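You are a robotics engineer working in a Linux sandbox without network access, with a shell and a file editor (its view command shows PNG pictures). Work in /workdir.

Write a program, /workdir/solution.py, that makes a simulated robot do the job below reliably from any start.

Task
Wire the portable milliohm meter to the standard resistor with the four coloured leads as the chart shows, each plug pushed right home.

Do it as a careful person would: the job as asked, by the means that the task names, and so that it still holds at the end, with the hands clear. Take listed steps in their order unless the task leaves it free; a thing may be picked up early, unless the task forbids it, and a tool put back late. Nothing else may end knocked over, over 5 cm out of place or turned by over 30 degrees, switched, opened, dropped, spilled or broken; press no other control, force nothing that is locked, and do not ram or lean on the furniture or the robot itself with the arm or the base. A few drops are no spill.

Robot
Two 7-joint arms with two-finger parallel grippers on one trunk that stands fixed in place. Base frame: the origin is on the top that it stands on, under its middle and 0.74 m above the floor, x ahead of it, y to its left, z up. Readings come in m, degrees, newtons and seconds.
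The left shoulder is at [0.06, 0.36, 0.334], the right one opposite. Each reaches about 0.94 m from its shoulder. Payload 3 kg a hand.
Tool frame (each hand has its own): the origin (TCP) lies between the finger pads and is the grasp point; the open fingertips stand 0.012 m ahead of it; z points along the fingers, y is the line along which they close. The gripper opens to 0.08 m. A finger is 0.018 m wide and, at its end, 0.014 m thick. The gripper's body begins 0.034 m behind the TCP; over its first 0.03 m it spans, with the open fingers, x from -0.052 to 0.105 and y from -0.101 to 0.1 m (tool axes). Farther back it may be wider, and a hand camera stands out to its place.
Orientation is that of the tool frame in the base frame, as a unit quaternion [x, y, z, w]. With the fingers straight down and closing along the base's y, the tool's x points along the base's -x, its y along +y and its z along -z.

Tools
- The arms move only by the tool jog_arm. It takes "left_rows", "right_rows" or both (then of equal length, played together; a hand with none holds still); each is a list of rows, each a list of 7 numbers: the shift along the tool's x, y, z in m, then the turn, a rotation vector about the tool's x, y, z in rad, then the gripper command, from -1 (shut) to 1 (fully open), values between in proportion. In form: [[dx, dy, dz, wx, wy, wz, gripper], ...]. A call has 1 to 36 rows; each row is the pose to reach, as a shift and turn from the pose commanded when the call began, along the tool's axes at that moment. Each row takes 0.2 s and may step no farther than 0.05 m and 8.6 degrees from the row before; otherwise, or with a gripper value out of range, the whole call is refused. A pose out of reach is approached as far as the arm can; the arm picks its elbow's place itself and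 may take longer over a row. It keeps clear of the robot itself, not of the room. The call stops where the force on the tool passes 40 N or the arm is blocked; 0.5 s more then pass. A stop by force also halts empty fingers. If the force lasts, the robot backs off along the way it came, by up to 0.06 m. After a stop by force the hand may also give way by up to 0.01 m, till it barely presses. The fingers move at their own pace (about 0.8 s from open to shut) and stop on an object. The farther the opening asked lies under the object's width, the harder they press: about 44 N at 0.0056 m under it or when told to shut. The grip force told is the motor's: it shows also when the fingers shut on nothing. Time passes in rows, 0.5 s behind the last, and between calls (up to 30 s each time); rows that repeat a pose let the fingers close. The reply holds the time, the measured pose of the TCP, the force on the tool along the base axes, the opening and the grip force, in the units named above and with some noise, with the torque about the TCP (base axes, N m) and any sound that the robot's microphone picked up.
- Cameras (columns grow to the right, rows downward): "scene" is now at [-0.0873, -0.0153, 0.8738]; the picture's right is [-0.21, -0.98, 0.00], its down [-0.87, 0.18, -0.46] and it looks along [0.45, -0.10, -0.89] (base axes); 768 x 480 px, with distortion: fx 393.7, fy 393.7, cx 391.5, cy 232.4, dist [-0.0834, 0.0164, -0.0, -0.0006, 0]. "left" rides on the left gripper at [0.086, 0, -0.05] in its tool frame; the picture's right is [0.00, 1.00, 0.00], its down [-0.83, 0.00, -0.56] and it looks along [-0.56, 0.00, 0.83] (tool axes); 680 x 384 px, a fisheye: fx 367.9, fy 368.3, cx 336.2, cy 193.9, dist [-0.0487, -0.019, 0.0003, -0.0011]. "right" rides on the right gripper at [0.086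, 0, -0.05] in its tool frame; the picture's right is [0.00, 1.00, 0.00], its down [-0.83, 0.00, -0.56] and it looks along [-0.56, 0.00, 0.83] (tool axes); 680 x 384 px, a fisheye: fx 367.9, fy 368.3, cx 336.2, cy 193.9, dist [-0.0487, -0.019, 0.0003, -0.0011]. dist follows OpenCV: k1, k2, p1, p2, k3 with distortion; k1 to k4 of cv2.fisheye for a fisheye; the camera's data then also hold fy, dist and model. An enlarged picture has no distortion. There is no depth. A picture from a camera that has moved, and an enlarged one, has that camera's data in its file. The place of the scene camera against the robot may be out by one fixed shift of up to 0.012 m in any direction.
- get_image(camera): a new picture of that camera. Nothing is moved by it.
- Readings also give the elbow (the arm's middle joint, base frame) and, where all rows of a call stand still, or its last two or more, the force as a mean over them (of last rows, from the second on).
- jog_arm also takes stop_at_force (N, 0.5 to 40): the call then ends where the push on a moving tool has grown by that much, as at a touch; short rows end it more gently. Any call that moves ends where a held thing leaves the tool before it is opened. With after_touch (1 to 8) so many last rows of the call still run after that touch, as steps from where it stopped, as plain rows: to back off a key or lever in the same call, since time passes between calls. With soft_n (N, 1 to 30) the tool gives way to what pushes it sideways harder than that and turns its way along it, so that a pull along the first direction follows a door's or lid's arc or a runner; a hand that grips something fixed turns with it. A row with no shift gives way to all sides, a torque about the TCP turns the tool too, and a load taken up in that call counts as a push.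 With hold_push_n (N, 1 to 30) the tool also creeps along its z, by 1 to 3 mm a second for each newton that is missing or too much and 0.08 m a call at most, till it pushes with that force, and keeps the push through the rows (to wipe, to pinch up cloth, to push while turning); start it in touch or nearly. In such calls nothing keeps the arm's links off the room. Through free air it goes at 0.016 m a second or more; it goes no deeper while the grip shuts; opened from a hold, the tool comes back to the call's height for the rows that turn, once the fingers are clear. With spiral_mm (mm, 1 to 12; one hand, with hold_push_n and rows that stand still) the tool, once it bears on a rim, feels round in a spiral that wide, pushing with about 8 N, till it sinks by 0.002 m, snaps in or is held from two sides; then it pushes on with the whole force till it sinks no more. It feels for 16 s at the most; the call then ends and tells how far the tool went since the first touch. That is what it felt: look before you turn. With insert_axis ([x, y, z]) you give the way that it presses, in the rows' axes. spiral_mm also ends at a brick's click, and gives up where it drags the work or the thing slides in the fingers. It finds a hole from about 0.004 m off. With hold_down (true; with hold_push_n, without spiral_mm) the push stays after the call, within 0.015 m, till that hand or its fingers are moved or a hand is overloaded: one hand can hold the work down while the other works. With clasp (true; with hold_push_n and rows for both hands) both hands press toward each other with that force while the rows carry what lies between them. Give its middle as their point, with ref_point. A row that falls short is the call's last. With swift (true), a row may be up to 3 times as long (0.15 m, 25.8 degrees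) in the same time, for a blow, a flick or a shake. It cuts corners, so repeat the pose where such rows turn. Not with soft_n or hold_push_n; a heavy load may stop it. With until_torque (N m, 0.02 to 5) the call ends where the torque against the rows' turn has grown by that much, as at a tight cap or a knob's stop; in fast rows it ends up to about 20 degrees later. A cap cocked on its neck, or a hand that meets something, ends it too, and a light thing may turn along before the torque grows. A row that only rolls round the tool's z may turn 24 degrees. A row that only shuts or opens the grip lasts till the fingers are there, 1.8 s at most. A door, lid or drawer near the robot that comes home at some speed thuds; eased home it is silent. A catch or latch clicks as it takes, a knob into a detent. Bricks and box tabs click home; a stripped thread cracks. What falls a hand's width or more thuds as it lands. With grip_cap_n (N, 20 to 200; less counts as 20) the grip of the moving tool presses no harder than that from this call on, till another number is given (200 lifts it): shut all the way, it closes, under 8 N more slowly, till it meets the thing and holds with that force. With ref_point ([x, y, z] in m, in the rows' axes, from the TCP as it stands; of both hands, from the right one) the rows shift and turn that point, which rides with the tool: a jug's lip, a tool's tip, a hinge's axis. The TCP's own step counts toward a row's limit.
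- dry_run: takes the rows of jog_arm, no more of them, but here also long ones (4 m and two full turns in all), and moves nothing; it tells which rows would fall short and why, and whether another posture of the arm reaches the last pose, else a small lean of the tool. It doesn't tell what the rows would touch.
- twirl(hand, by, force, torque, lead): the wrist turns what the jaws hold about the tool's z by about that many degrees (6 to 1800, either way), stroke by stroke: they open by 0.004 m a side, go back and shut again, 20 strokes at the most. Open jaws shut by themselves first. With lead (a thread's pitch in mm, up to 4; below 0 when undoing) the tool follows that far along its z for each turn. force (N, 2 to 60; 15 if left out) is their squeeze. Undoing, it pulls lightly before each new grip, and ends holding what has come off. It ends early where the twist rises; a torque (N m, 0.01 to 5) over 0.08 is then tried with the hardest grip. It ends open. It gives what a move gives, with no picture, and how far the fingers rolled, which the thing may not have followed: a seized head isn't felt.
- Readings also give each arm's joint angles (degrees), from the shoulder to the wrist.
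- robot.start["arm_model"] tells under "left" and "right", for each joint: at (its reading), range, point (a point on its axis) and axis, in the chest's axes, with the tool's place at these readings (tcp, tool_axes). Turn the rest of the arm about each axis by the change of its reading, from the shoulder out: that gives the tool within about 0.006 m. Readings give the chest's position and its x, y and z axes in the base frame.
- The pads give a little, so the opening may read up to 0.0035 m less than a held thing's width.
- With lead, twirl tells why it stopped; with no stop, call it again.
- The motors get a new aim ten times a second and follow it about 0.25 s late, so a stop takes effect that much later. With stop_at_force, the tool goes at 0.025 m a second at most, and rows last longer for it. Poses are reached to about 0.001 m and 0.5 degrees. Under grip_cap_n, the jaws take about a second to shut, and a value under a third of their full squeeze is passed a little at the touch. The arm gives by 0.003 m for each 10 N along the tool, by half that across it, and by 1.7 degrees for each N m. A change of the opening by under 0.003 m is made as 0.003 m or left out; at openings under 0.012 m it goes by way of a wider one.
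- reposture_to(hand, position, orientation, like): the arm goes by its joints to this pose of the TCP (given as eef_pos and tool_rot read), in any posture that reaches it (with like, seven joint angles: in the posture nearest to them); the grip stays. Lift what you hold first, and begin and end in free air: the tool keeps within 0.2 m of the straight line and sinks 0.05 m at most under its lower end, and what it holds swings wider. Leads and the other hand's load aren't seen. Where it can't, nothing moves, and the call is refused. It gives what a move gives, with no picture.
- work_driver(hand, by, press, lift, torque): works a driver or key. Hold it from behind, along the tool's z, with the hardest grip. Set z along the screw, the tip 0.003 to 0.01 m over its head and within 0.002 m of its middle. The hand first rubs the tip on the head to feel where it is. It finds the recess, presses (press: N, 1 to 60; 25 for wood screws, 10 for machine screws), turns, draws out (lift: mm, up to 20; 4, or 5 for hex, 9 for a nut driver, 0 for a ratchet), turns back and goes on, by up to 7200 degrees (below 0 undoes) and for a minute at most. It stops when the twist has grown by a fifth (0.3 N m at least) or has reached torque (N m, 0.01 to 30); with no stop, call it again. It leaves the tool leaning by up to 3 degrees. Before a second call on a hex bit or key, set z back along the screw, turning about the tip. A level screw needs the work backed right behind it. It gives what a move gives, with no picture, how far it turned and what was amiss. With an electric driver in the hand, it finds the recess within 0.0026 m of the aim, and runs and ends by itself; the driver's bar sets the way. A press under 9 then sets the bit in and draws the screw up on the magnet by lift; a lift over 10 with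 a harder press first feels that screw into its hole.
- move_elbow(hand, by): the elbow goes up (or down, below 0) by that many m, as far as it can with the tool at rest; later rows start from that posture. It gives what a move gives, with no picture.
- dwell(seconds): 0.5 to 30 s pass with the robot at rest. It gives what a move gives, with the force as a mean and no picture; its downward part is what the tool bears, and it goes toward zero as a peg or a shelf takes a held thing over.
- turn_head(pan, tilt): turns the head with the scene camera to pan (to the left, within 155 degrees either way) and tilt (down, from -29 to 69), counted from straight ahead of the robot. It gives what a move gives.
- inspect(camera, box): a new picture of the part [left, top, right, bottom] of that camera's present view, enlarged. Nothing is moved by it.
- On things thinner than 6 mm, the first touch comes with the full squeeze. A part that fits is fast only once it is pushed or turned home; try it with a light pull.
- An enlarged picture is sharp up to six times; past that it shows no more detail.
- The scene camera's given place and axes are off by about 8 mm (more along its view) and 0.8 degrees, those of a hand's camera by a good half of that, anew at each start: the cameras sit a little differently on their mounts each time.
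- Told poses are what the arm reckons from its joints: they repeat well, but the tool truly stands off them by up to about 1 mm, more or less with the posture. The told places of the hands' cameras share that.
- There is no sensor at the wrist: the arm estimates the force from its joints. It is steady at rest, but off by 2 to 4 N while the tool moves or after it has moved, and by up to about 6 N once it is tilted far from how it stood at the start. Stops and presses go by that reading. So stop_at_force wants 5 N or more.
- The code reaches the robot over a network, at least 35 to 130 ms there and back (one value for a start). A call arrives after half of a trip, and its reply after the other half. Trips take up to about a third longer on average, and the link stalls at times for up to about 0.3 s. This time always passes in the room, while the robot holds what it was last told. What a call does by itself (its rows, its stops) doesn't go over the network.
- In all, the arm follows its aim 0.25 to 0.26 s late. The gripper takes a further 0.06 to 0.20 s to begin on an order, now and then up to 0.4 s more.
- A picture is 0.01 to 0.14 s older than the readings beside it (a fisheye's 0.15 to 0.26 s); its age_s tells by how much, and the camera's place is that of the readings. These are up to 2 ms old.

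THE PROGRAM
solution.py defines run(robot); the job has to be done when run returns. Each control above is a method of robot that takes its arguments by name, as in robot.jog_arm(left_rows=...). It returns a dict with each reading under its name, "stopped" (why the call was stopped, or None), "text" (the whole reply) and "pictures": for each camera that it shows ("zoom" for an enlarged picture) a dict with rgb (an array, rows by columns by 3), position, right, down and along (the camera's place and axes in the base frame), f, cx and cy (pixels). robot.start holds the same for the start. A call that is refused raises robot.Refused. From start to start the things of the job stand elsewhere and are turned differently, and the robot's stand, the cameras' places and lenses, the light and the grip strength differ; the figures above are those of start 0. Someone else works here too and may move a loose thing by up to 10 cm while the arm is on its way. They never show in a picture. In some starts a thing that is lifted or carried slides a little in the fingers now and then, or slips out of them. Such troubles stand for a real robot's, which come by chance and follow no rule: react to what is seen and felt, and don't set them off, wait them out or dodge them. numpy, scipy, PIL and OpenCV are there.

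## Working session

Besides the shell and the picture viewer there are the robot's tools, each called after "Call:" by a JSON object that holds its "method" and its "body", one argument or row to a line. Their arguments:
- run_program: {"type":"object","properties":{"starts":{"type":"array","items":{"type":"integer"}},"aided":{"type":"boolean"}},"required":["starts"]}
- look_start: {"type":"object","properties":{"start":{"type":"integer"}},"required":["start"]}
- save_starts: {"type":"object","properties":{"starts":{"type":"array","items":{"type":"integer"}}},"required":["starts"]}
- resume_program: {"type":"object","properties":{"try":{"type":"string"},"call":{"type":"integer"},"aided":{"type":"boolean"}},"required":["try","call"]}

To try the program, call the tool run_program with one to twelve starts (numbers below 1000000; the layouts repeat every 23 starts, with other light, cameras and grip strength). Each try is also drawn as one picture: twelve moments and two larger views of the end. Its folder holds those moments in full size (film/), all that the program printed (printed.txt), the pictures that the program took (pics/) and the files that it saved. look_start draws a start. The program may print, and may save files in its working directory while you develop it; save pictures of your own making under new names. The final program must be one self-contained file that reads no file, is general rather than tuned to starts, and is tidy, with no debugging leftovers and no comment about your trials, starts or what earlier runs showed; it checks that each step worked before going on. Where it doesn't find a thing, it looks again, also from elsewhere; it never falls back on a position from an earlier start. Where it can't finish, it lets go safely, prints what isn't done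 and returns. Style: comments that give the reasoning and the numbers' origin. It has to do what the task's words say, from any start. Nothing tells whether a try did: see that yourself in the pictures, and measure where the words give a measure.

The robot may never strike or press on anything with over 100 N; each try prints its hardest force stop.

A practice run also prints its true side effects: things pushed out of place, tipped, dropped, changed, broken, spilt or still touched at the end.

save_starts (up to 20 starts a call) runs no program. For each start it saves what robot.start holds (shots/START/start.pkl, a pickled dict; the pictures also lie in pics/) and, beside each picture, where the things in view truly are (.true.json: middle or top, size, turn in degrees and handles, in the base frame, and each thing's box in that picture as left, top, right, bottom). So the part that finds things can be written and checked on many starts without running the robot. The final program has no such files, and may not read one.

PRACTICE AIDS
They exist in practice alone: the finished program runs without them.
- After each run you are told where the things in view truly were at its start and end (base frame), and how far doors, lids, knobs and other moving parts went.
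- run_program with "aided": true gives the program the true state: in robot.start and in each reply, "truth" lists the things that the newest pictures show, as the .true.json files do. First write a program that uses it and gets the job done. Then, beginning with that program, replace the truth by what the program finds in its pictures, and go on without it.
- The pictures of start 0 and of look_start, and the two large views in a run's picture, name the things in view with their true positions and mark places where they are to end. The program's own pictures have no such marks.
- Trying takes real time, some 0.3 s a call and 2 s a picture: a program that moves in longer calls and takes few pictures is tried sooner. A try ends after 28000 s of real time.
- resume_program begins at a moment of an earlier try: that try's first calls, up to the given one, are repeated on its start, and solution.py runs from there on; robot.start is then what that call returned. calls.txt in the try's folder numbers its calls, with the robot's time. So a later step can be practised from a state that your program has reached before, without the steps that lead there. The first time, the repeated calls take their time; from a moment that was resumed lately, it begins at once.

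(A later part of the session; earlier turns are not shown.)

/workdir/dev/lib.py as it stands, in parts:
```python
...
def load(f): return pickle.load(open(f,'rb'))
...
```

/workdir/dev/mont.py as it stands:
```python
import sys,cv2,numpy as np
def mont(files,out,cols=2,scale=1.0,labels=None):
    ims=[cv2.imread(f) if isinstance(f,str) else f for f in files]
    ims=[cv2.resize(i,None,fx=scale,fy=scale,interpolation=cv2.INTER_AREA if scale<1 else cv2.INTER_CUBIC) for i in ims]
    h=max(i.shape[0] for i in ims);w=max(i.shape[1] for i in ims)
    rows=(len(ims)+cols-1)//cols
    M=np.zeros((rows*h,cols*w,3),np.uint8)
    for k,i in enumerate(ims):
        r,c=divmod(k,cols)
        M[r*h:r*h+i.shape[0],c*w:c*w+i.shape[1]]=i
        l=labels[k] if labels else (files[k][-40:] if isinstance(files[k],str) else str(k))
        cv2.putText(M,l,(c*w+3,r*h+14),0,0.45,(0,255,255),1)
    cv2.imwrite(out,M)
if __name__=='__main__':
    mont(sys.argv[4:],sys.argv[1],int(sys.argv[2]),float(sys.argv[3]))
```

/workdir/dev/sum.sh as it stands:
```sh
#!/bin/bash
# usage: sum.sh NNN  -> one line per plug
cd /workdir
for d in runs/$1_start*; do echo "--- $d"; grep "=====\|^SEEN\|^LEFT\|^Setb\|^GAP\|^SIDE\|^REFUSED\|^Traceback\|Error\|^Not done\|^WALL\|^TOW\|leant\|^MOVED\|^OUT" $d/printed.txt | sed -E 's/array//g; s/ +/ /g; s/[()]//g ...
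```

```bash
cd /workdir && grep -v "^#.*\(survey\|rest/\)" runs/026_start13/printed.txt | uniq | cut -c1-220 | head -150
```

```text
#1 /get_ t=605.2 w=1 x001_left_
#2 /get_ t=605.2 w=2 x002_right_
#3 look_over/repo t=610.8 w=6 r 0  [0.285, -0.0328, 0.2907] F [1.8, -0.5, -1.6] w 0.0221 q [46, -1, -6, 128, 29, 92, 31] 
#4 look_over/jog_ t=612.1 w=7 r 1  [0.3029, -0.0185, 0.2905] F [-1.7, 1.2, -0.4] w 0.0799 q [46, 3, -6, 124, 29, 93, 32] 
#5 look_over/dwel t=613.1 w=8 None
#6 look_over/insp t=613.1 w=9 x006_right_look_over
      T [0.348, -0.2, 0.075] -180 1 | [0.345, -0.527, 0.006] -43 90
BARE ['I+'] [0.3172 0.0493 0.0076]
ACROSS I- 18 [-1. -0.  0.] -113 1
SHIFT left 0.0 0.0 [ 0.2809 -0.0183  0.0814 67.5     0.    ] [-0.9239  0.3827 -0.    ]
#10 shift_cord/jog_ t=623.9 w=18 l 21  [0.2764, -0.0191, 0.2126] F [1.2, 1.0, 0.0] w 0.0235 q [-17, -35, 78, 145, 45, 53, 95] 
#11 shift_cord/move t=625.3 w=19 l 0  [0.2777, -0.0191, 0.2119] F [1.2, 0.3, 1.2] w 0.0235 q [1, -16, 61, 147, 21, 43, 112] 
#12 shift_cord/jog_ t=630.5 w=26 l 6 {'stop_at_force': 8.0} [0.2805, -0.0177, 0.0963] F [0.2, 0.3, 1.1] w 0.0235 q [-60, -18, 126, 147, 36, 26, 101] 
#13 shift_cord/jog_ t=632.7 w=33 l 8 {'stop_at_force': 6.0} [0.2809, -0.0191, 0.0821] F [0.9, -0.6, 1.3] w 0.0235 q [-63, -21, 130, 146, 41, 25, 98] 
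#14 shift_cord/jog_ t=634.0 w=39 l 2  [0.2809, -0.0191, 0.0821] F [0.9, -0.6, 1.3] w 0.0 q [-63, -21, 130, 146, 41, 25, 98] 
#15 shift_cord/dwel t=635.1 w=44 None
#16 shift_cord/get_ t=635.1 w=45 x016_left_shift_cord
      T [0.348, -0.2, 0.075] -180 1 | [0.345, -0.527, 0.006] -43 90
#17 shift_cord/jog_ t=638.0 w=56 l 3 {'stop_at_force': 6.0} [0.2811, -0.0183, 0.1366] F [1.4, 1.1, -0.2] w 0.0 q [-41, -15, 105, 148, 28, 32, 107] 
#18 shift_cord/jog_ t=641.4 w=71 l 4 {'stop_at_force': 6.0} [0.2168, 0.0088, 0.1371] F [2.1, 1.0, 0.4] w 0.0 q [-9, -21, 83, 157, 42, 33, 104] 
#19 shift_cord/dwel t=642.5 w=75 None
#20 shift_cord/get_ t=642.5 w=76 x020_left_shift_cord
      T [0.348, -0.2, 0.075] -179 0 | [0.345, -0.527, 0.006] -44 90
#21 shift_cord/insp t=642.5 w=77 x021_scene_shift_cord
      T [0.348, -0.2, 0.075] -179 0 | [0.345, -0.527, 0.006] -44 90
#22 shift_cord/jog_ t=644.2 w=83 l 2  [0.2169, 0.0087, 0.137] F [1.8, 1.3, 0.5] w 0.0476 q [-10, -21, 83, 157, 42, 33, 104] 
#23 lift/jog_ t=645.8 w=88 l 5  [0.2159, 0.0087, 0.1627] F [1.2, 0.6, 0.4] w 0.0479 q [-2, -26, 74, 156, 43, 39, 103] 
#24 lift/jog_ t=647.4 w=96 l 4  [0.2157, 0.0092, 0.2806] F [1.5, 0.5, -0.9] w 0.0479 q [10, -42, 54, 150, 38, 63, 104] 
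#25 lift/move t=648.6 w=100 l 0  [0.2158, 0.0085, 0.2798] F [0.8, 0.0, 0.9] w 0.0479 q [26, -32, 40, 152, 24, 56, 114] 
#28 look_over/repo t=655.3 w=111 r 0  [0.4121, -0.4349, 0.334] F [-0.9, -1.6, -0.8] w 0.0799 q [-12, -34, 0, 151, 0, 63, 20] 
#29 look_over/repo t=658.0 w=113 r 0  [0.2852, -0.0332, 0.2908] F [-0.2, 0.5, -1.8] w 0.0799 q [54, -1, -13, 128, 29, 93, 31] 
#30 look_over/jog_ t=658.8 w=114 r 1  [0.3025, -0.018, 0.2908] F [0.2, -0.9, -1.5] w 0.0799 q [53, 3, -13, 124, 30, 94, 31] 
#31 look_over/dwel t=659.9 w=115 None
#32 look_over/insp t=659.9 w=116 x032_right_look_over
      T [0.347, -0.2, 0.075] -179 0 | [0.345, -0.527, 0.006] -44 90
BARE [] [0.3172 0.0493 0.0076]
ACROSS I- 11 [-7.  0.  0.] -97 -1
SHIFT left 0.0 0.0 [   0.2747   -0.018     0.0814 -277.5       0.    ] [ 0.9914 -0.1305  0.    ]
#36 shift_cord/jog_ t=669.8 w=123 l 16  [0.3575, 0.517, 0.2507] F [0.8, 0.5, 0.9] w 0.0238 q [-27, -29, 5, 160, -13, 54, -64] 
#37 shift_cord/jog_ t=673.4 w=126 l 15  [0.3754, 0.1274, 0.2104] F [1.0, 1.9, 1.3] w 0.0238 q [23, -18, 16, 159, -1, 34, -124] 
#38 shift_cord/jog_ t=677.2 w=129 l 15  [0.276, -0.0178, 0.2103] F [0.6, 1.1, 1.6] w 0.0238 q [103, -11, -44, 148, -12, 41, -209] 
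#39 shift_cord/jog_ t=682.3 w=138 l 6 {'stop_at_force': 8.0} [0.2743, -0.0178, 0.0968] F [0.6, -0.4, 1.3] w 0.0238 q [164, -32, -111, 145, -56, 37, -178] 
#40 shift_cord/jog_ t=684.5 w=150 l 8 {'stop_at_force': 6.0} [0.2742, -0.0185, 0.082] F [-0.1, -0.2, 3.4] w 0.0238 q [164, -38, -112, 144, -65, 39, -173] 
#41 shift_cord/jog_ t=685.7 w=156 l 2  [0.2742, -0.0185, 0.0813] F [0.2, 0.0, 2.9] w 0.0 q [164, -38, -112, 144, -65, 40, -172] 
#42 shift_cord/dwel t=686.8 w=161 None
#43 shift_cord/get_ t=686.8 w=162 x043_left_shift_cord
      T [0.347, -0.2, 0.075] -179 0 | [0.345, -0.527, 0.006] -44 90
#44 shift_cord/jog_ t=689.7 w=177 l 3 {'stop_at_force': 6.0} [0.275, -0.0174, 0.1372] F [1.4, 0.4, -0.5] w 0.0 q [151, -39, -96, 145, -59, 47, -177] 
#45 shift_cord/jog_ t=693.1 w=198 l 4 {'stop_at_force': 6.0} [0.3443, -0.0274, 0.1368] F [-0.9, 0.7, 0.7] w 0.0 q [154, -43, -102, 137, -59, 50, -184] 
#46 shift_cord/dwel t=694.2 w=202 None
#47 shift_cord/get_ t=694.2 w=203 x047_left_shift_cord
      T [0.347, -0.2, 0.075] -179 0 | [0.345, -0.527, 0.006] -44 90
#48 shift_cord/insp t=694.2 w=204 x048_scene_shift_cord
      T [0.347, -0.2, 0.075] -179 0 | [0.345, -0.527, 0.006] -44 90
#49 shift_cord/jog_ t=696.0 w=213 l 2  [0.3443, -0.0273, 0.1368] F [-0.8, 0.8, 0.8] w 0.0479 q [154, -43, -102, 137, -59, 50, -184] 
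#50 lift/jog_ t=697.5 w=221 l 5  [0.3444, -0.0273, 0.1617] F [0.6, 0.6, 0.5] w 0.0479 q [150, -41, -98, 137, -55, 52, -186] 
#51 lift/jog_ t=698.9 w=228 l 4  [0.3434, -0.0267, 0.2802] F [-0.4, -0.5, -0.1] w 0.0479 q [137, -41, -76, 133, -45, 66, -191] 
#52 lift/move t=700.2 w=234 l 0  [0.3436, -0.0279, 0.2807] F [0.9, 0.7, 0.0] w 0.0479 q [123, -20, -67, 135, -23, 55, -206] 
Setback: the left arm stopped (left hand): the force on the tool passed its limit at 47 N (the readings are from after the stop); the commanded pose is now the measured one
#55 lift/jog_ t=709.5 w=303 l 6  [0.237, 0.664, 0.325] F [2.2, 0.8, -34.4] w 0.0479 q [-58, -21, -1, 139, -1, 82, -7] 
#56 lift/jog_ t=710.5 w=311 l 2  [0.2363, 0.664, 0.3252] F [2.8, 0.6, -34.5] w 0.0479 q [-58, -22, -1, 140, -3, 82, -6] 
#57 lift/jog_ t=713.0 w=328 r 6  [0.2121, -0.6868, 0.3593] F [-0.9, -0.7, -1.7] w 0.0799 q [-63, -21, -2, 134, -1, 87, 0] 
#58 lift/jog_ t=714.0 w=334 r 2  [0.2121, -0.6868, 0.3593] F [-0.8, -0.8, -1.6] w 0.0799 q [-63, -21, -2, 134, -1, 87, 0] 
#60 look_over/repo t=717.2 w=356 r 0  [0.4119, -0.4355, 0.3334] F [-0.2, 2.0, -2.5] w 0.0799 q [-12, -34, 0, 151, 0, 63, 20] 
#61 look_over/repo t=719.9 w=375 r 0  [0.2852, -0.0335, 0.2903] F [-0.5, -0.1, -1.3] w 0.0799 q [54, -1, -14, 128, 29, 93, 32] 
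#62 look_over/jog_ t=720.9 w=382 r 1  [0.3027, -0.0184, 0.2909] F [0.3, -0.4, -0.1] w 0.0799 q [54, 3, -14, 124, 30, 94, 31] 
#63 look_over/dwel t=721.9 w=388 None
#64 look_over/insp t=721.9 w=389 x064_right_look_over
      T [0.295, 0.599, 0.062] 175 3 | [0.072, 0.216, 0.006] 54 90
BARE [] [0.3172 0.0493 0.0076]
#65 look_over/jog_ t=723.8 w=400 r 5  [0.3669, -0.2007, 0.2915] F [-1.6, 0.7, -1.1] w 0.0799 q [42, -3, -23, 129, 14, 100, 16] 
#66 look_over/dwel t=724.9 w=406 None
#67 look_over/insp t=724.9 w=408 x067_right_look_over
      T [0.295, 0.599, 0.062] 175 4 | [0.072, 0.216, 0.006] 54 90
BARE [] [ 0.3173 -0.1609  0.0361]
      T [0.295, 0.599, 0.062] 175 3 | [0.072, 0.216, 0.006] 54 90
      T [0.295, 0.599, 0.062] 175 4 | [0.072, 0.216, 0.006] 54 90
SURVEY -1 0.31 []
      T [0.378, 0.481, 0.063] 98 1 | [0.07, 0.213, 0.006] 58 90
SURVEY 0 0.31 []
      T [0.378, 0.481, 0.063] 98 1 | [0.07, 0.213, 0.006] 58 90
SURVEY -1 0.38 []
      T [0.378, 0.481, 0.063] 98 1 | [0.07, 0.213, 0.006] 58 90
SURVEY 1 0.38 [('yellow', [0.451, 0.545, 0.072], 90, 0.62), ('green', [0.372, 0.536, 0.079], 80, 0.53), ('green', [0.371, 0.541, 0.069], 110, 0.44)]
      T [0.378, 0.481, 0.063] 98 1 | [0.07, 0.213, 0.006] 58 90
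SURVEY 0 0.38 [('black', [0.579, -0.116, 0.063], 70, 0.37)]
      T [0.378, 0.481, 0.063] 98 1 | [0.07, 0.213, 0.006] 58 90
SURVEY -1 0.22 []
      T [0.378, 0.481, 0.063] 98 1 | [0.07, 0.213, 0.006] 58 90
SURVEY 1 0.22 [('black', [0.074, 0.217, 0.006], 60, 0.77)]
TOW Cord 24.0 [0.257 0.528 0.006] left 168.0 25.0 0.0
#149 approach/jog_ t=831.2 w=665 l 10  [0.2645, 0.5347, 0.2098] F [1.8, 0.7, 0.4] w 0.0303 q [-27, -24, -17, 160, -2, 68, 14] 
#150 approach/dry_ t=831.2 w=665 every row is in reach
#151 approach/jog_ t=838.0 w=674 l 8 {'stop_at_force': 15.0} [0.2572, 0.5273, 0.056] F [0.0, 1.5, 2.5] w 0.0303 q [-23, 6, -18, 164, 12, 37, 2] 
#152 take/jog_ t=839.2 w=678 l 3  [0.257, 0.5277, 0.0333] F [1.4, -0.3, 2.1] w 0.0241 q [-24, 11, -16, 163, 17, 32, -2] 
#153 take/jog_ t=840.4 w=682 l 4 {'stop_at_force': 8.0} [0.2576, 0.5279, 0.0302] F [0.7, 1.0, 2.7] w 0.0241 q [-24, 12, -15, 162, 18, 32, -3] ["stopped in row 3 (left hand): the force on the tool changed by as much as wa
Setback: something is in the way at the black lead
#154 lift/jog_ t=842.0 w=687 l 5  [0.2574, 0.5276, 0.0545] F [0.4, 1.3, 0.8] w 0.0241 q [-23, 6, -18, 164, 12, 36, 2] 
#155 lift/jog_ t=843.9 w=694 l 7  [0.2572, 0.5273, 0.2803] F [0.9, 0.8, 0.3] w 0.0241 q [-27, -34, -16, 156, -2, 82, 16] 
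#156 lift/jog_ t=845.7 w=700 r 6  [0.2123, -0.686, 0.3596] F [-0.4, -0.4, 0.1] w 0.0799 q [-63, -21, -2, 134, 0, 87, 0] 
#157 lift/jog_ t=846.7 w=703 r 2  [0.2123, -0.686, 0.3594] F [-0.4, -0.4, 0.1] w 0.0799 q [-63, -21, -2, 134, 0, 87, 0] 
#159 look_over/repo t=850.6 w=716 l 0  [0.3021, 0.1173, 0.2908] F [2.4, 1.1, 2.1] w 0.0241 q [52, -7, -20, 134, 21, 95, 26] 
#160 look_over/dwel t=851.7 w=719 None
#161 look_over/insp t=851.7 w=720 x161_left_look_over
      T [0.56, 0.641, -0.731] -156 97 | [0.542, 0.651, -0.728] -131 105
BARE [] [0.3172 0.0493 0.0076]
#162 look_over/jog_ t=853.8 w=727 l 6  [0.3674, -0.1217, 0.2916] F [1.1, 0.3, 1.8] w 0.0799 q [56, 28, -13, 89, 37, 102, 37] 
#163 look_over/dwel t=854.8 w=730 None
#164 look_over/insp t=854.8 w=731 x164_left_look_over
      T [0.56, 0.641, -0.731] -156 97 | [0.542, 0.651, -0.728] -131 105
BARE [] [ 0.3173 -0.1609  0.0361]
      T [0.56, 0.641, -0.731] -156 97 | [0.542, 0.651, -0.728] -131 105
SURVEY 1 0.31 [('yellow', [0.451, 0.543, 0.074], 70, 0.62), ('green', [0.372, 0.547, 0.062], 90, 0.81), ('green', [0.374, 0.584, 0.021], -90, 0.37), ('black', [0.057, 0.203, 0.006], 70, 0.67), ('black', [0.474, 0.55, 0.0
      T [0.56, 0.641, -0.731] -156 97 | [0.542, 0.651, -0.728] -131 105
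SURVEY -1 0.31 []
      T [0.56, 0.641, -0.731] -156 97 | [0.542, 0.651, -0.728] -131 105
SURVEY 0 0.31 [('black', [0.052, 0.204, 0.006], 70, 0.36)]
      T [0.56, 0.641, -0.731] -156 97 | [0.542, 0.651, -0.728] -131 105
SURVEY 1 0.38 [('yellow', [0.45, 0.544, 0.073], 90, 0.59), ('green', [0.372, 0.535, 0.079], 80, 0.49)]
      T [0.56, 0.641, -0.731] -156 97 | [0.542, 0.651, -0.728] -131 105
SURVEY -1 0.38 []
      T [0.56, 0.641, -0.731] -156 97 | [0.542, 0.651, -0.728] -131 105
SURVEY 0 0.38 []
      T [0.56, 0.641, -0.731] -156 97 | [0.542, 0.651, -0.728] -131 105
SURVEY 1 0.22 [('green', [0.371, 0.549, 0.054], 100, 0.3), ('black', [0.057, 0.205, 0.006], 70, 0.8)]
      T [0.56, 0.641, -0.731] -156 97 | [0.542, 0.651, -0.728] -131 105
SURVEY -1 0.22 []
      T [0.56, 0.641, -0.731] -156 97 | [0.542, 0.651, -0.728] -131 105
SURVEY 0 0.22 [('black', [0.054, 0.207, 0.006], 70, 0.47)]
Setback: the red lead could not be reached
#266 lift/jog_ t=978.8 w=911 l 6  [0.2127, 0.6858, 0.3589] F [1.0, 1.7, -0.2] w 0.0799 q [-62, -21, -2, 134, -1, 87, 1] 
#267 lift/jog_ t=979.8 w=912 l 2  [0.2127, 0.6858, 0.3587] F [0.9, 1.7, -0.2] w 0.0799 q [-62, -21, -2, 134, -1, 87, 1] 
#268 lift/jog_ t=981.6 w=913 r 6  [0.3092, -0.1111, 0.3457] F [1.0, 0.3, -1.7] w 0.0799 q [30, -13, 2, 131, 21, 98, 28] 
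#269 lift/jog_ t=982.6 w=915 r 2  [0.3091, -0.1109, 0.3457] F [0.2, 0.2, -1.4] w 0.0799 q [30, -12, 2, 131, 21, 98, 28] 
#272 look_over/repo t=989.1 w=923 l 0  [0.4053, 0.4626, 0.3339] F [0.3, 1.2, 0.8] w 0.0799 q [-16, -34, 0, 151, 0, 63, 16] 
#273 look_over/repo t=991.7 w=926 l 0  [0.3031, 0.1165, 0.2912] F [1.3, 1.6, 1.8] w 0.0799 q [43, -7, -12, 134, 22, 95, 25] 
#274 look_over/dwel t=992.8 w=927 None
#275 look_over/insp t=992.8 w=928 x275_left_look_over
      T [0.56, 0.641, -0.731] -156 97 | [0.542, 0.651, -0.728] -131 105
BARE [] [0.3172 0.0493 0.0076]
#276 look_over/jog_ t=995.6 w=931 l 6  [0.3674, -0.1208, 0.2895] F [0.4, -0.1, 1.4] w 0.0799 q [50, 27, -6, 90, 34, 100, 39] 
#277 look_over/dwel t=996.7 w=932 None
#278 look_over/insp t=996.7 w=933 x278_left_look_over
      T [0.56, 0.641, -0.731] -156 97 | [0.542, 0.651, -0.728] -131 105
BARE [] [ 0.3173 -0.1609  0.0361]
      T [0.56, 0.641, -0.731] -156 97 | [0.542, 0.651, -0.728] -131 105
SURVEY 1 0.31 [('yellow', [0.453, 0.548, 0.07], 70, 0.55), ('green', [0.372, 0.549, 0.06], 90, 0.79), ('green', [0.374, 0.585, 0.018], -90, 0.37), ('green', [0.37, 0.541, 0.068], 120, 0.31), ('black', [0.057, 0.204, 0.00
      T [0.56, 0.641, -0.731] -156 97 | [0.542, 0.651, -0.728] -131 105
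SURVEY -1 0.31 []
      T [0.56, 0.641, -0.731] -156 97 | [0.542, 0.651, -0.728] -131 105
```

View /workdir/runs/026_start13/film.png

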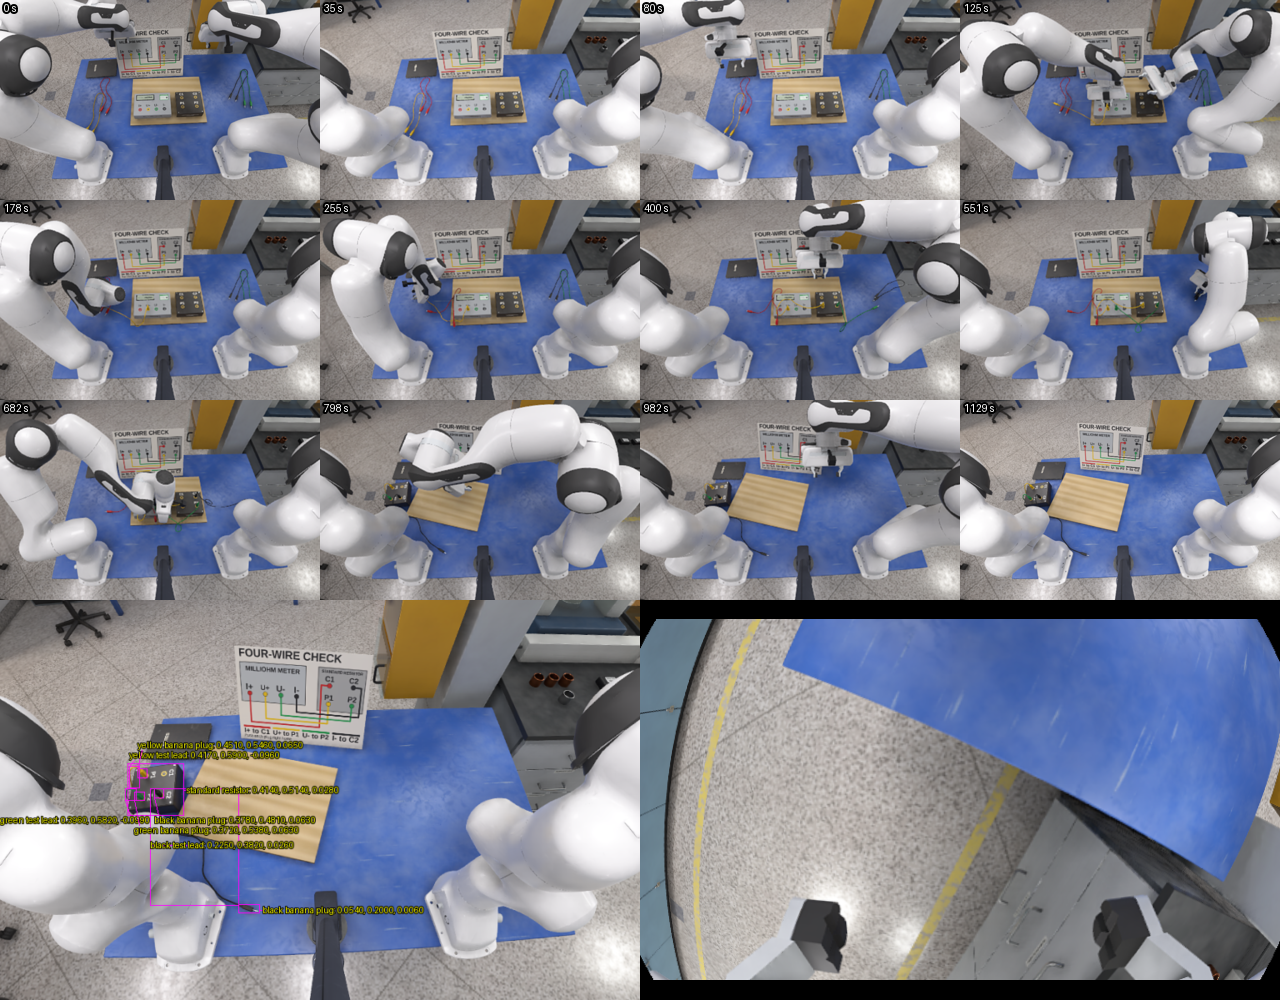

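```bash
cd /workdir && r=runs/026_start13; python3 dev/mont.py /tmp/m1.png 3 0.9 $r/x006*.png $r/x016*.png $r/x020*.png $r/x021*.png $r/x032*.png $r/x043*.png $r/x047*.png $r/x048*.png;  grep -v "^#.*\(survey\|rest/\)\|^   " runs/027_start21/printed.txt | uniq | cut -c1-200 | grep -v "lift/\|look_over/[rjd]" | head -70
```

```text
#1 /get_ t=682.5 w=1 x001_left_
#2 /get_ t=682.5 w=3 x002_right_
#6 look_over/insp t=689.9 w=11 x006_left_look_over
BARE [] [ 0.2673 -0.0995 -0.0703]
#9 look_over/insp t=693.0 w=15 x009_left_look_over
BARE [] [ 0.2672 -0.3098 -0.0587]
ACROSS C1 12 [3. 5. 0.] 154 1
SHIFT right 40.0 25.0 [ 0.3    -0.2648  0.0841 13.75   25.    ] [ 0.4423  0.8969 -0.    ]
#13 shift_cord/jog_ t=702.8 w=24 r 13  [0.309, -0.2612, 0.2087] F [1.9, -0.6, -1.3] w 0.0406 q [-14, -27, 35, 159, 16, 71, -8] 
#14 shift_cord/jog_ t=708.5 w=32 r 6 {'stop_at_force': 8.0} [0.3002, -0.2651, 0.0992] F [1.8, -1.5, -1.5] w 0.0406 q [-18, -6, 39, 165, 10, 46, -2] 
#15 shift_cord/jog_ t=710.6 w=38 r 8 {'stop_at_force': 6.0} [0.3, -0.2648, 0.0839] F [2.0, -1.3, -0.9] w 0.0406 q [-18, -2, 40, 165, 6, 42, 2] 
#16 shift_cord/jog_ t=712.0 w=42 r 2  [0.3001, -0.2648, 0.084] F [1.7, -1.5, -0.8] w 0.0026 q [-18, -2, 40, 165, 6, 42, 2] 
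#17 shift_cord/dwel t=713.0 w=47 None
#18 shift_cord/get_ t=713.0 w=48 x018_right_shift_cord
#19 shift_cord/jog_ t=715.8 w=58 r 3 {'stop_at_force': 6.0} [0.2995, -0.2645, 0.1407] F [1.6, 0.0, -1.9] w 0.0026 q [-16, -17, 39, 164, 16, 56, -6] 
#20 shift_cord/jog_ t=719.2 w=71 r 4 {'stop_at_force': 6.0} [0.3311, -0.2023, 0.1398] F [1.5, -1.5, -0.2] w 0.0026 q [-15, -6, 44, 155, 13, 55, 4] 
#21 shift_cord/dwel t=720.2 w=75 None
#22 shift_cord/get_ t=720.2 w=76 x022_right_shift_cord
#23 shift_cord/insp t=720.2 w=77 x023_scene_shift_cord
#24 shift_cord/jog_ t=721.7 w=81 r 2  [0.3311, -0.2025, 0.1397] F [1.8, -1.3, -0.2] w 0.0482 q [-15, -6, 44, 155, 12, 55, 4] 
#33 look_over/insp t=737.5 w=98 x033_left_look_over
BARE ['C1'] [ 0.2672 -0.3098 -0.0587]
SURVEY 1 0.31 [('red', [0.282, 0.288, 0.006], -110, 0.95)]
OPTION Plug 1.0 [0.282 0.288 0.006] left 0.0 50.0 0.0
#45 approach/jog_ t=755.6 w=116 l 16  [0.3626, 0.2445, 0.2105] F [-1.4, -2.5, -1.3] w 0.0298 q [64, -14, -20, 157, -52, 74, -33] 
#46 approach/dry_ t=755.6 w=116 every row is in reach
#47 approach/jog_ t=764.1 w=123 l 9 {'stop_at_force': 15.0} [0.2789, 0.2764, 0.0545] F [0.8, -3.2, -1.8] w 0.0298 q [63, 10, -17, 166, -59, 50, -6] 
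#48 look_closely/dwel t=765.2 w=124 None
#49 look_closely/insp t=765.2 w=125 x049_left_look_closely
#50 take/jog_ t=766.4 w=127 l 3  [0.2803, 0.2794, 0.0336] F [-0.2, -2.8, -0.5] w 0.0238 q [66, 16, -20, 164, -61, 45, -5] 
#51 take/jog_ t=767.8 w=130 l 4 {'stop_at_force': 8.0} [0.28, 0.2788, 0.0158] F [-0.2, -2.1, -1.4] w 0.0238 q [66, 21, -20, 162, -62, 43, -1] 
#52 take/jog_ t=769.1 w=135 l 2  [0.28, 0.279, 0.0156] F [-0.8, -1.8, -1.3] w 0.0114 q [66, 21, -20, 162, -62, 43, -1] 
===== red C1 left
#53 carry_second/jog_ t=773.8 w=157 l 20  [0.2824, -0.0318, 0.3907] F [-0.3, -1.1, -1.1] w 0.0114 q [120, -11, -69, 116, 22, 94, -130] 
#54 carry_second/jog_ t=777.2 w=172 l 14  [0.3057, -0.2702, 0.2101] F [-0.6, -1.7, -0.9] w 0.0114 q [87, 53, -46, 71, 63, 102, -141] 
#55 connect/jog_ t=778.1 w=176 l 2  [0.3078, -0.2697, 0.164] F [0.0, -1.6, -0.4] w 0.0114 q [87, 56, -44, 73, 63, 98, -143] 
#56 connect/repo t=780.3 w=182 r 0  [0.2975, -0.5611, 0.2702] F [-0.8, -2.4, -2.4] w 0.048 q [-95, 30, 32, 126, 33, 126, 29] 
#57 connect/jog_ t=781.4 w=185 r 2  [0.2975, -0.5614, 0.191] F [0.5, -2.6, -3.2] w 0.08 q [-92, 42, 28, 122, 27, 118, 27] 
#58 enter/jog_ t=782.1 w=190 l 1  [0.3068, -0.2696, 0.164] F [0.1, -1.8, -1.0] w 0.0114 q [86, 56, -43, 72, 63, 98, -143] 
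#59 take_aim/dwel t=783.2 w=192 None
#60 take_aim/insp t=783.2 w=193 x060_left_take_aim
#61 take_aim/dwel t=784.3 w=195 None
#62 take_aim/insp t=784.3 w=196 x062_right_take_aim
#63 take_aim/insp t=784.3 w=198 x063_right_take_aim
SEEN 46 s50 [ 2.4 11.8] own [array([-1.5, -1. ])] acr 0 
#64 enter/jog_ t=786.2 w=206 l 5  [0.3047, -0.27, 0.1141] F [-0.9, -2.8, -2.3] w 0.0114 q [82, 62, -40, 68, 68, 100, -144] 
#65 sideways_error/dwel t=787.2 w=209 None
#66 sideways_error/insp t=787.2 w=210 x066_left_sideways_error
SIDE 0.1 0.6 0.29 False
#67 enter/jog_ t=788.1 w=215 l 1  [0.3031, -0.2718, 0.1116] F [-0.2, -2.1, -1.0] w 0.0114 q [82, 62, -40, 67, 68, 100, -144] 
#68 enter/jog_ t=789.8 w=226 l 7 {'stop_at_force': 6.0} [0.3051, -0.2708, 0.1069] F [0.4, -3.7, -0.5] w 0.0114 q [82, 63, -40, 68, 68, 100, -144] ["stopped in row 6 (left hand): the force on the tool 
LEFT [ 1.1  0.1 14. ]
#69 enter/jog_ t=791.0 w=231 l 2  [0.306, -0.2704, 0.165] F [-0.2, -0.4, -0.6] w 0.0114 q [86, 55, -42, 72, 62, 98, -142] 
#70 take_aim/dwel t=792.0 w=234 None
#71 take_aim/insp t=792.0 w=235 x071_left_take_aim
#72 take_aim/insp t=792.0 w=237 x072_right_take_aim
#73 take_aim/insp t=792.0 w=238 x073_right_take_aim
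SEEN 53 s49 [ 3.8 11.7] own [array([-1.6, -1. ])] acr 0 
#74 enter/jog_ t=793.9 w=247 l 5  [0.3043, -0.2715, 0.1142] F [-0.7, -2.7, 0.8] w 0.0114 q [78, 64, -36, 63, 68, 104, -143] 
#75 sideways_error/dwel t=795.0 w=250 None
#76 sideways_error/insp t=795.0 w=252 x076_left_sideways_error
SIDE 0.6 0.3 0.27 True
#77 enter/jog_ t=795.8 w=255 l 1  [0.3044, -0.2702, 0.112] F [-0.7, -2.9, -0.3] w 0.0114 q [78, 64, -36, 64, 69, 103, -143] 
#78 enter/jog_ t=797.8 w=267 l 7 {'stop_at_force': 6.0} [0.3044, -0.2708, 0.1033] F [-1.8, 0.1, 2.5] w 0.0114 q [78, 65, -36, 63, 68, 103, -143] 
LEFT [ 0.1  0.1 10. ]
#79 push_home/jog_ t=799.7 w=281 l 7 {'stop_at_force': 12.0} [0.305, -0.271, 0.0944] F [-1.0, 3.5, 11.4] w 0.0114 q [77, 66, -35, 62, 68, 103, -144] 
Setback: the red plug gave way in the fingers at socket C1
#85 lay_down/jog_ t=814.2 w=349 l 22  [0.3553, 0.2862, 0.2095] F [-0.8, -3.5, -3.2] w 0.0114 q [51, -7, -18, 149, -33, 82, -23] 
#86 lay_down/dry_ t=814.2 w=349 every row is in reach
#87 lay_down/jog_ t=821.6 w=381 l 9 {'stop_at_force': 15.0} [0.3553, 0.2859, 0.0385] F [0.4, -2.5, -1.7] w 0.0114 q [52, 23, -20, 147, -31, 54, -16] 
```

View /tmp/m1.png

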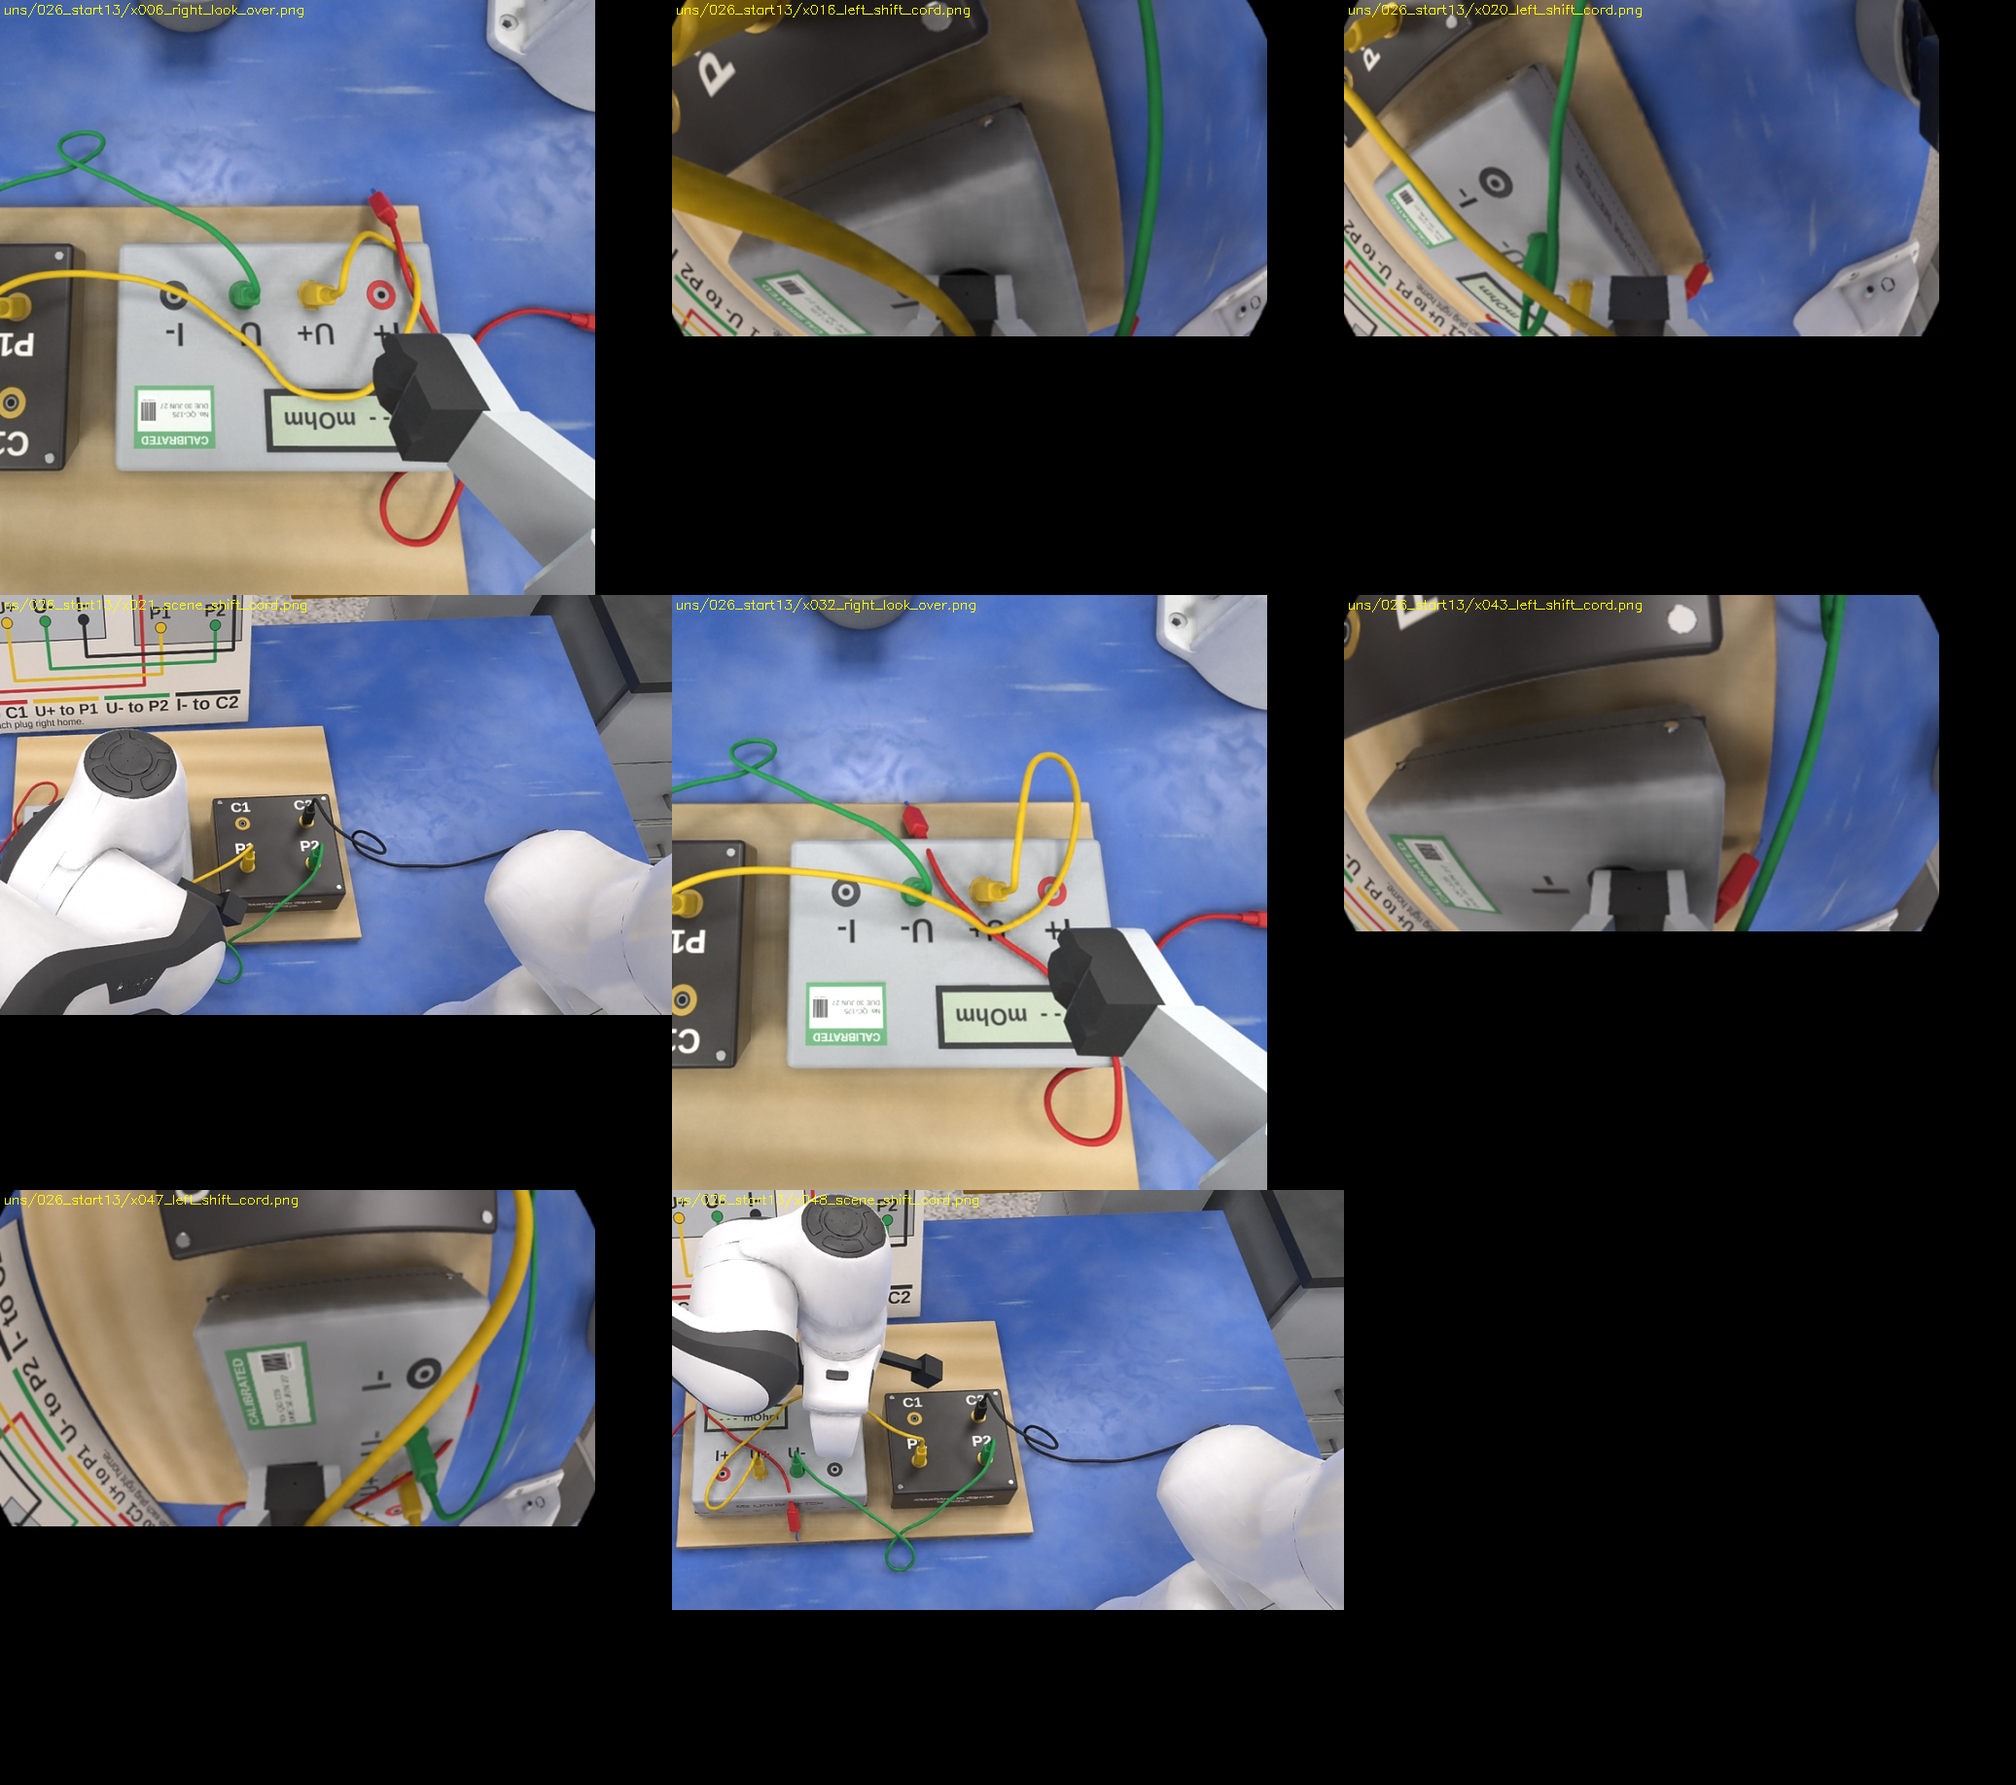

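```bash
cd /workdir && r=runs/028_start5; ls $r; python3 dev/mont.py /tmp/m1.png 3 0.95 $(ls $r/x0*.png | tail -3); cut -c1-200 $r/printed.txt | head -20; python3 - <<'EOF'
import pickle
d=pickle.load(open('/workdir/runs/025_start5/x890_right_check_kit.pkl','rb'))
print([(t['name'],t['centre']) for t in d['truth'] if 'red' in t['name']])
EOF
bash dev/sum.sh 025 300 | grep -A16 start5 | cut -c1-330
```

```text
calls.txt
film
film.png
pics
printed.txt
solution.py
x001_left_.pkl
x001_left_.png
x002_right_.pkl
x002_right_.png
x003_scene_.pkl
x003_scene_.png
x008_left_.pkl
x008_left_.png
x013_left_.pkl
x013_left_.png
#1 /get_ t=1320.3 w=2 x001_left_
#2 /get_ t=1320.3 w=4 x002_right_
#3 /insp t=1320.3 w=5 x003_scene_
#4 attempt/repo t=1323.2 w=16 l 0  [0.4182, 0.397, 0.3335] F [0.2, 1.1, -1.1] w 0.022 q [-6, -34, 0, 151, 0, 63, 57] 
#5 attempt/repo t=1327.7 w=35 l 0  [0.1945, -0.1248, 0.2701] F [3.2, 0.8, 2.0] w 0.022 q [-30, 73, 94, 155, 32, -4, 70] 
#6 attempt/jog_ t=1329.5 w=43 l 2  [0.2149, -0.1514, 0.2107] F [1.6, 0.6, 1.2] w 0.022 q [-24, 79, 84, 148, 28, -4, 63] 
#7 /dwel t=1330.6 w=48 None
#8 /insp t=1330.6 w=50 x008_left_
#9 attempt/jog_ t=1332.5 w=58 l 2  [0.1944, -0.1239, 0.2702] F [1.4, 1.3, 1.7] w 0.022 q [-30, 74, 93, 155, 32, -4, 69] 
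#10 attempt/repo t=1335.6 w=72 l 0  [0.176, -0.1331, 0.2699] F [-0.1, 0.8, 2.3] w 0.022 q [-4, 5, 65, 134, 65, 65, 49] 
#11 attempt/jog_ t=1336.8 w=78 l 3  [0.2432, -0.2349, 0.2494] F [1.5, 2.5, 0.7] w 0.022 q [13, 33, 53, 112, 43, 55, 62] 
#12 /dwel t=1337.9 w=83 None
#13 /insp t=1337.9 w=85 x013_left_
#14 rest/jog_ t=1339.4 w=91 l 3  [0.1749, -0.133, 0.2699] F [2.4, 0.9, 2.0] w 0.022 q [-6, 5, 66, 135, 65, 65, 49] 
#15 rest/repo t=1342.0 w=101 l 0  [0.4197, 0.3883, 0.3336] F [-1.7, -1.0, -0.2] w 0.022 q [-6, -34, 1, 151, 1, 63, 42] 
#16 rest/repo t=1344.5 w=111 l 0  [0.2118, 0.6865, 0.3338] F [-0.4, -0.3, -1.0] w 0.022 q [-63, -20, -2, 137, 0, 83, 1] 
WALL 111 SIM 1344.5
                                                                                                                                                                                                        
[('red test lead', [0.215, -0.169, 0.13]), ('red banana plug', [0.298, -0.27, 0.075]), ('red banana plug', [0.232, -0.033, 0.075])]
--- runs/025_start5
TOW Plug 10.0 [0.119 0.183 0.006] left -25.0 50.0 0.0;
 yellow U+ left;SEEN 42 s50 [0.5 13.4] own [[0.2, -0.5]] acr 3 ;SIDE -0.4 0.2 0.69 True;LEFT [-0.2 0.3 10.9];GAP -0.1 snap;
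 yellow P1 left;SEEN 31 s45 [-2.1 11.2] own [[-0.5, -0.5]] acr 5 ;SIDE -0.3 -0.2 0.83 True;LEFT [-0.2 0.3 13.2];SEEN 31 s45 [-2.1 11.] own [[0.3, -0.6]] acr 5 ;SIDE -0.3 0.2 0.83 True;LEFT [-1.1 0.1 10.7];GAP -0.1 snap;
 green P2 right;SEEN 44 s51 [-0.7 14.3] own [[-0.8, -0.1]] acr 2 ;SIDE -0.2 0.3 0.65 True;LEFT [-0.2 0.1 9.5];GAP -0.1 snap;
 green U- right;SEEN 40 s54 [0.7 15.7] own [[-0.7, 0.]] acr 3 ;SIDE 0.3 0.2 0.69 True;LEFT [0.3 0.1 10.1];GAP -0.1 snap;
 black C2 right;SEEN 42 s46 [-0.2 14.4] own [[-0.5, -0.2]] acr 1 ;SIDE -0.1 0.6 0.58 True;LEFT [-0. -0.1 11.1];GAP -0.1 snap;
 black I- right;SEEN 42 s48 [-0.7 14.2] own [[-0.4, -0.1]] acr 2 ;SIDE 0.1 0.8 0.65 True;LEFT [0.2 -0.1 9.3];GAP 0.0 snap;Setback: something is in the way at the red lead;TOW Cord 17.0 [0.334 0.215 0.006] left 0.0 0.0 0.0;
 red I+ left;SEEN 56 s49 [-1.5 15.2] own [[0.3, -0.7]] acr 2 ;SIDE -0.2 0.7 0.65 True;LEFT [-0.1 -0. 11.1];GAP 0.0 snap;TOW Plug 6.0 [0.286 0.141 0.006] left 0.0 0.0 0.0;
 red C1 left;SEEN 48 s53 [1.4 15.8] own [[0.4, -0.5]] acr 0 ;SIDE 0.0 0.7 0.67 True;LEFT [0.3 -0.1 10.5];GAP -0.4 snap;WALL 5565 SIM 1316.5;

--- runs/025_start7

 yellow U+ left;SEEN 44 s52 [-1. 15.4] own [[-0.7, 0.]] acr 3 ;SIDE -0.1 -0.3 0.69 True;LEFT [-0.6 -0. 11.2];GAP -0.1 snap;
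 yellow P1 left;SEEN 66 s54 [-1.6 17.] own [[-0.5, -0.2]] acr 5 ;Setback: the yellow plug has turned too far in the fingers;
 yellow P1 left;SEEN 50 s47 [1.5 12.5] own [[-0.4, -0.1]] acr 5 NOPIN;SEEN 50 s49 [1.5 12.5] own [[-0.3, 0.2]] acr 5 ;SIDE 0.4 0.2 0.62 True;LEFT [0.1 -0.1 10.3];GAP 0.0 snap;
 green P2 right;SEEN 42 s53 [-0.7 16.4] own [[-0.4, -0.8]] acr 2 ;SIDE 0.1 1.2 0.71 True;LEFT [0.5 0.3 10.5];GAP 0.1 snap;
```

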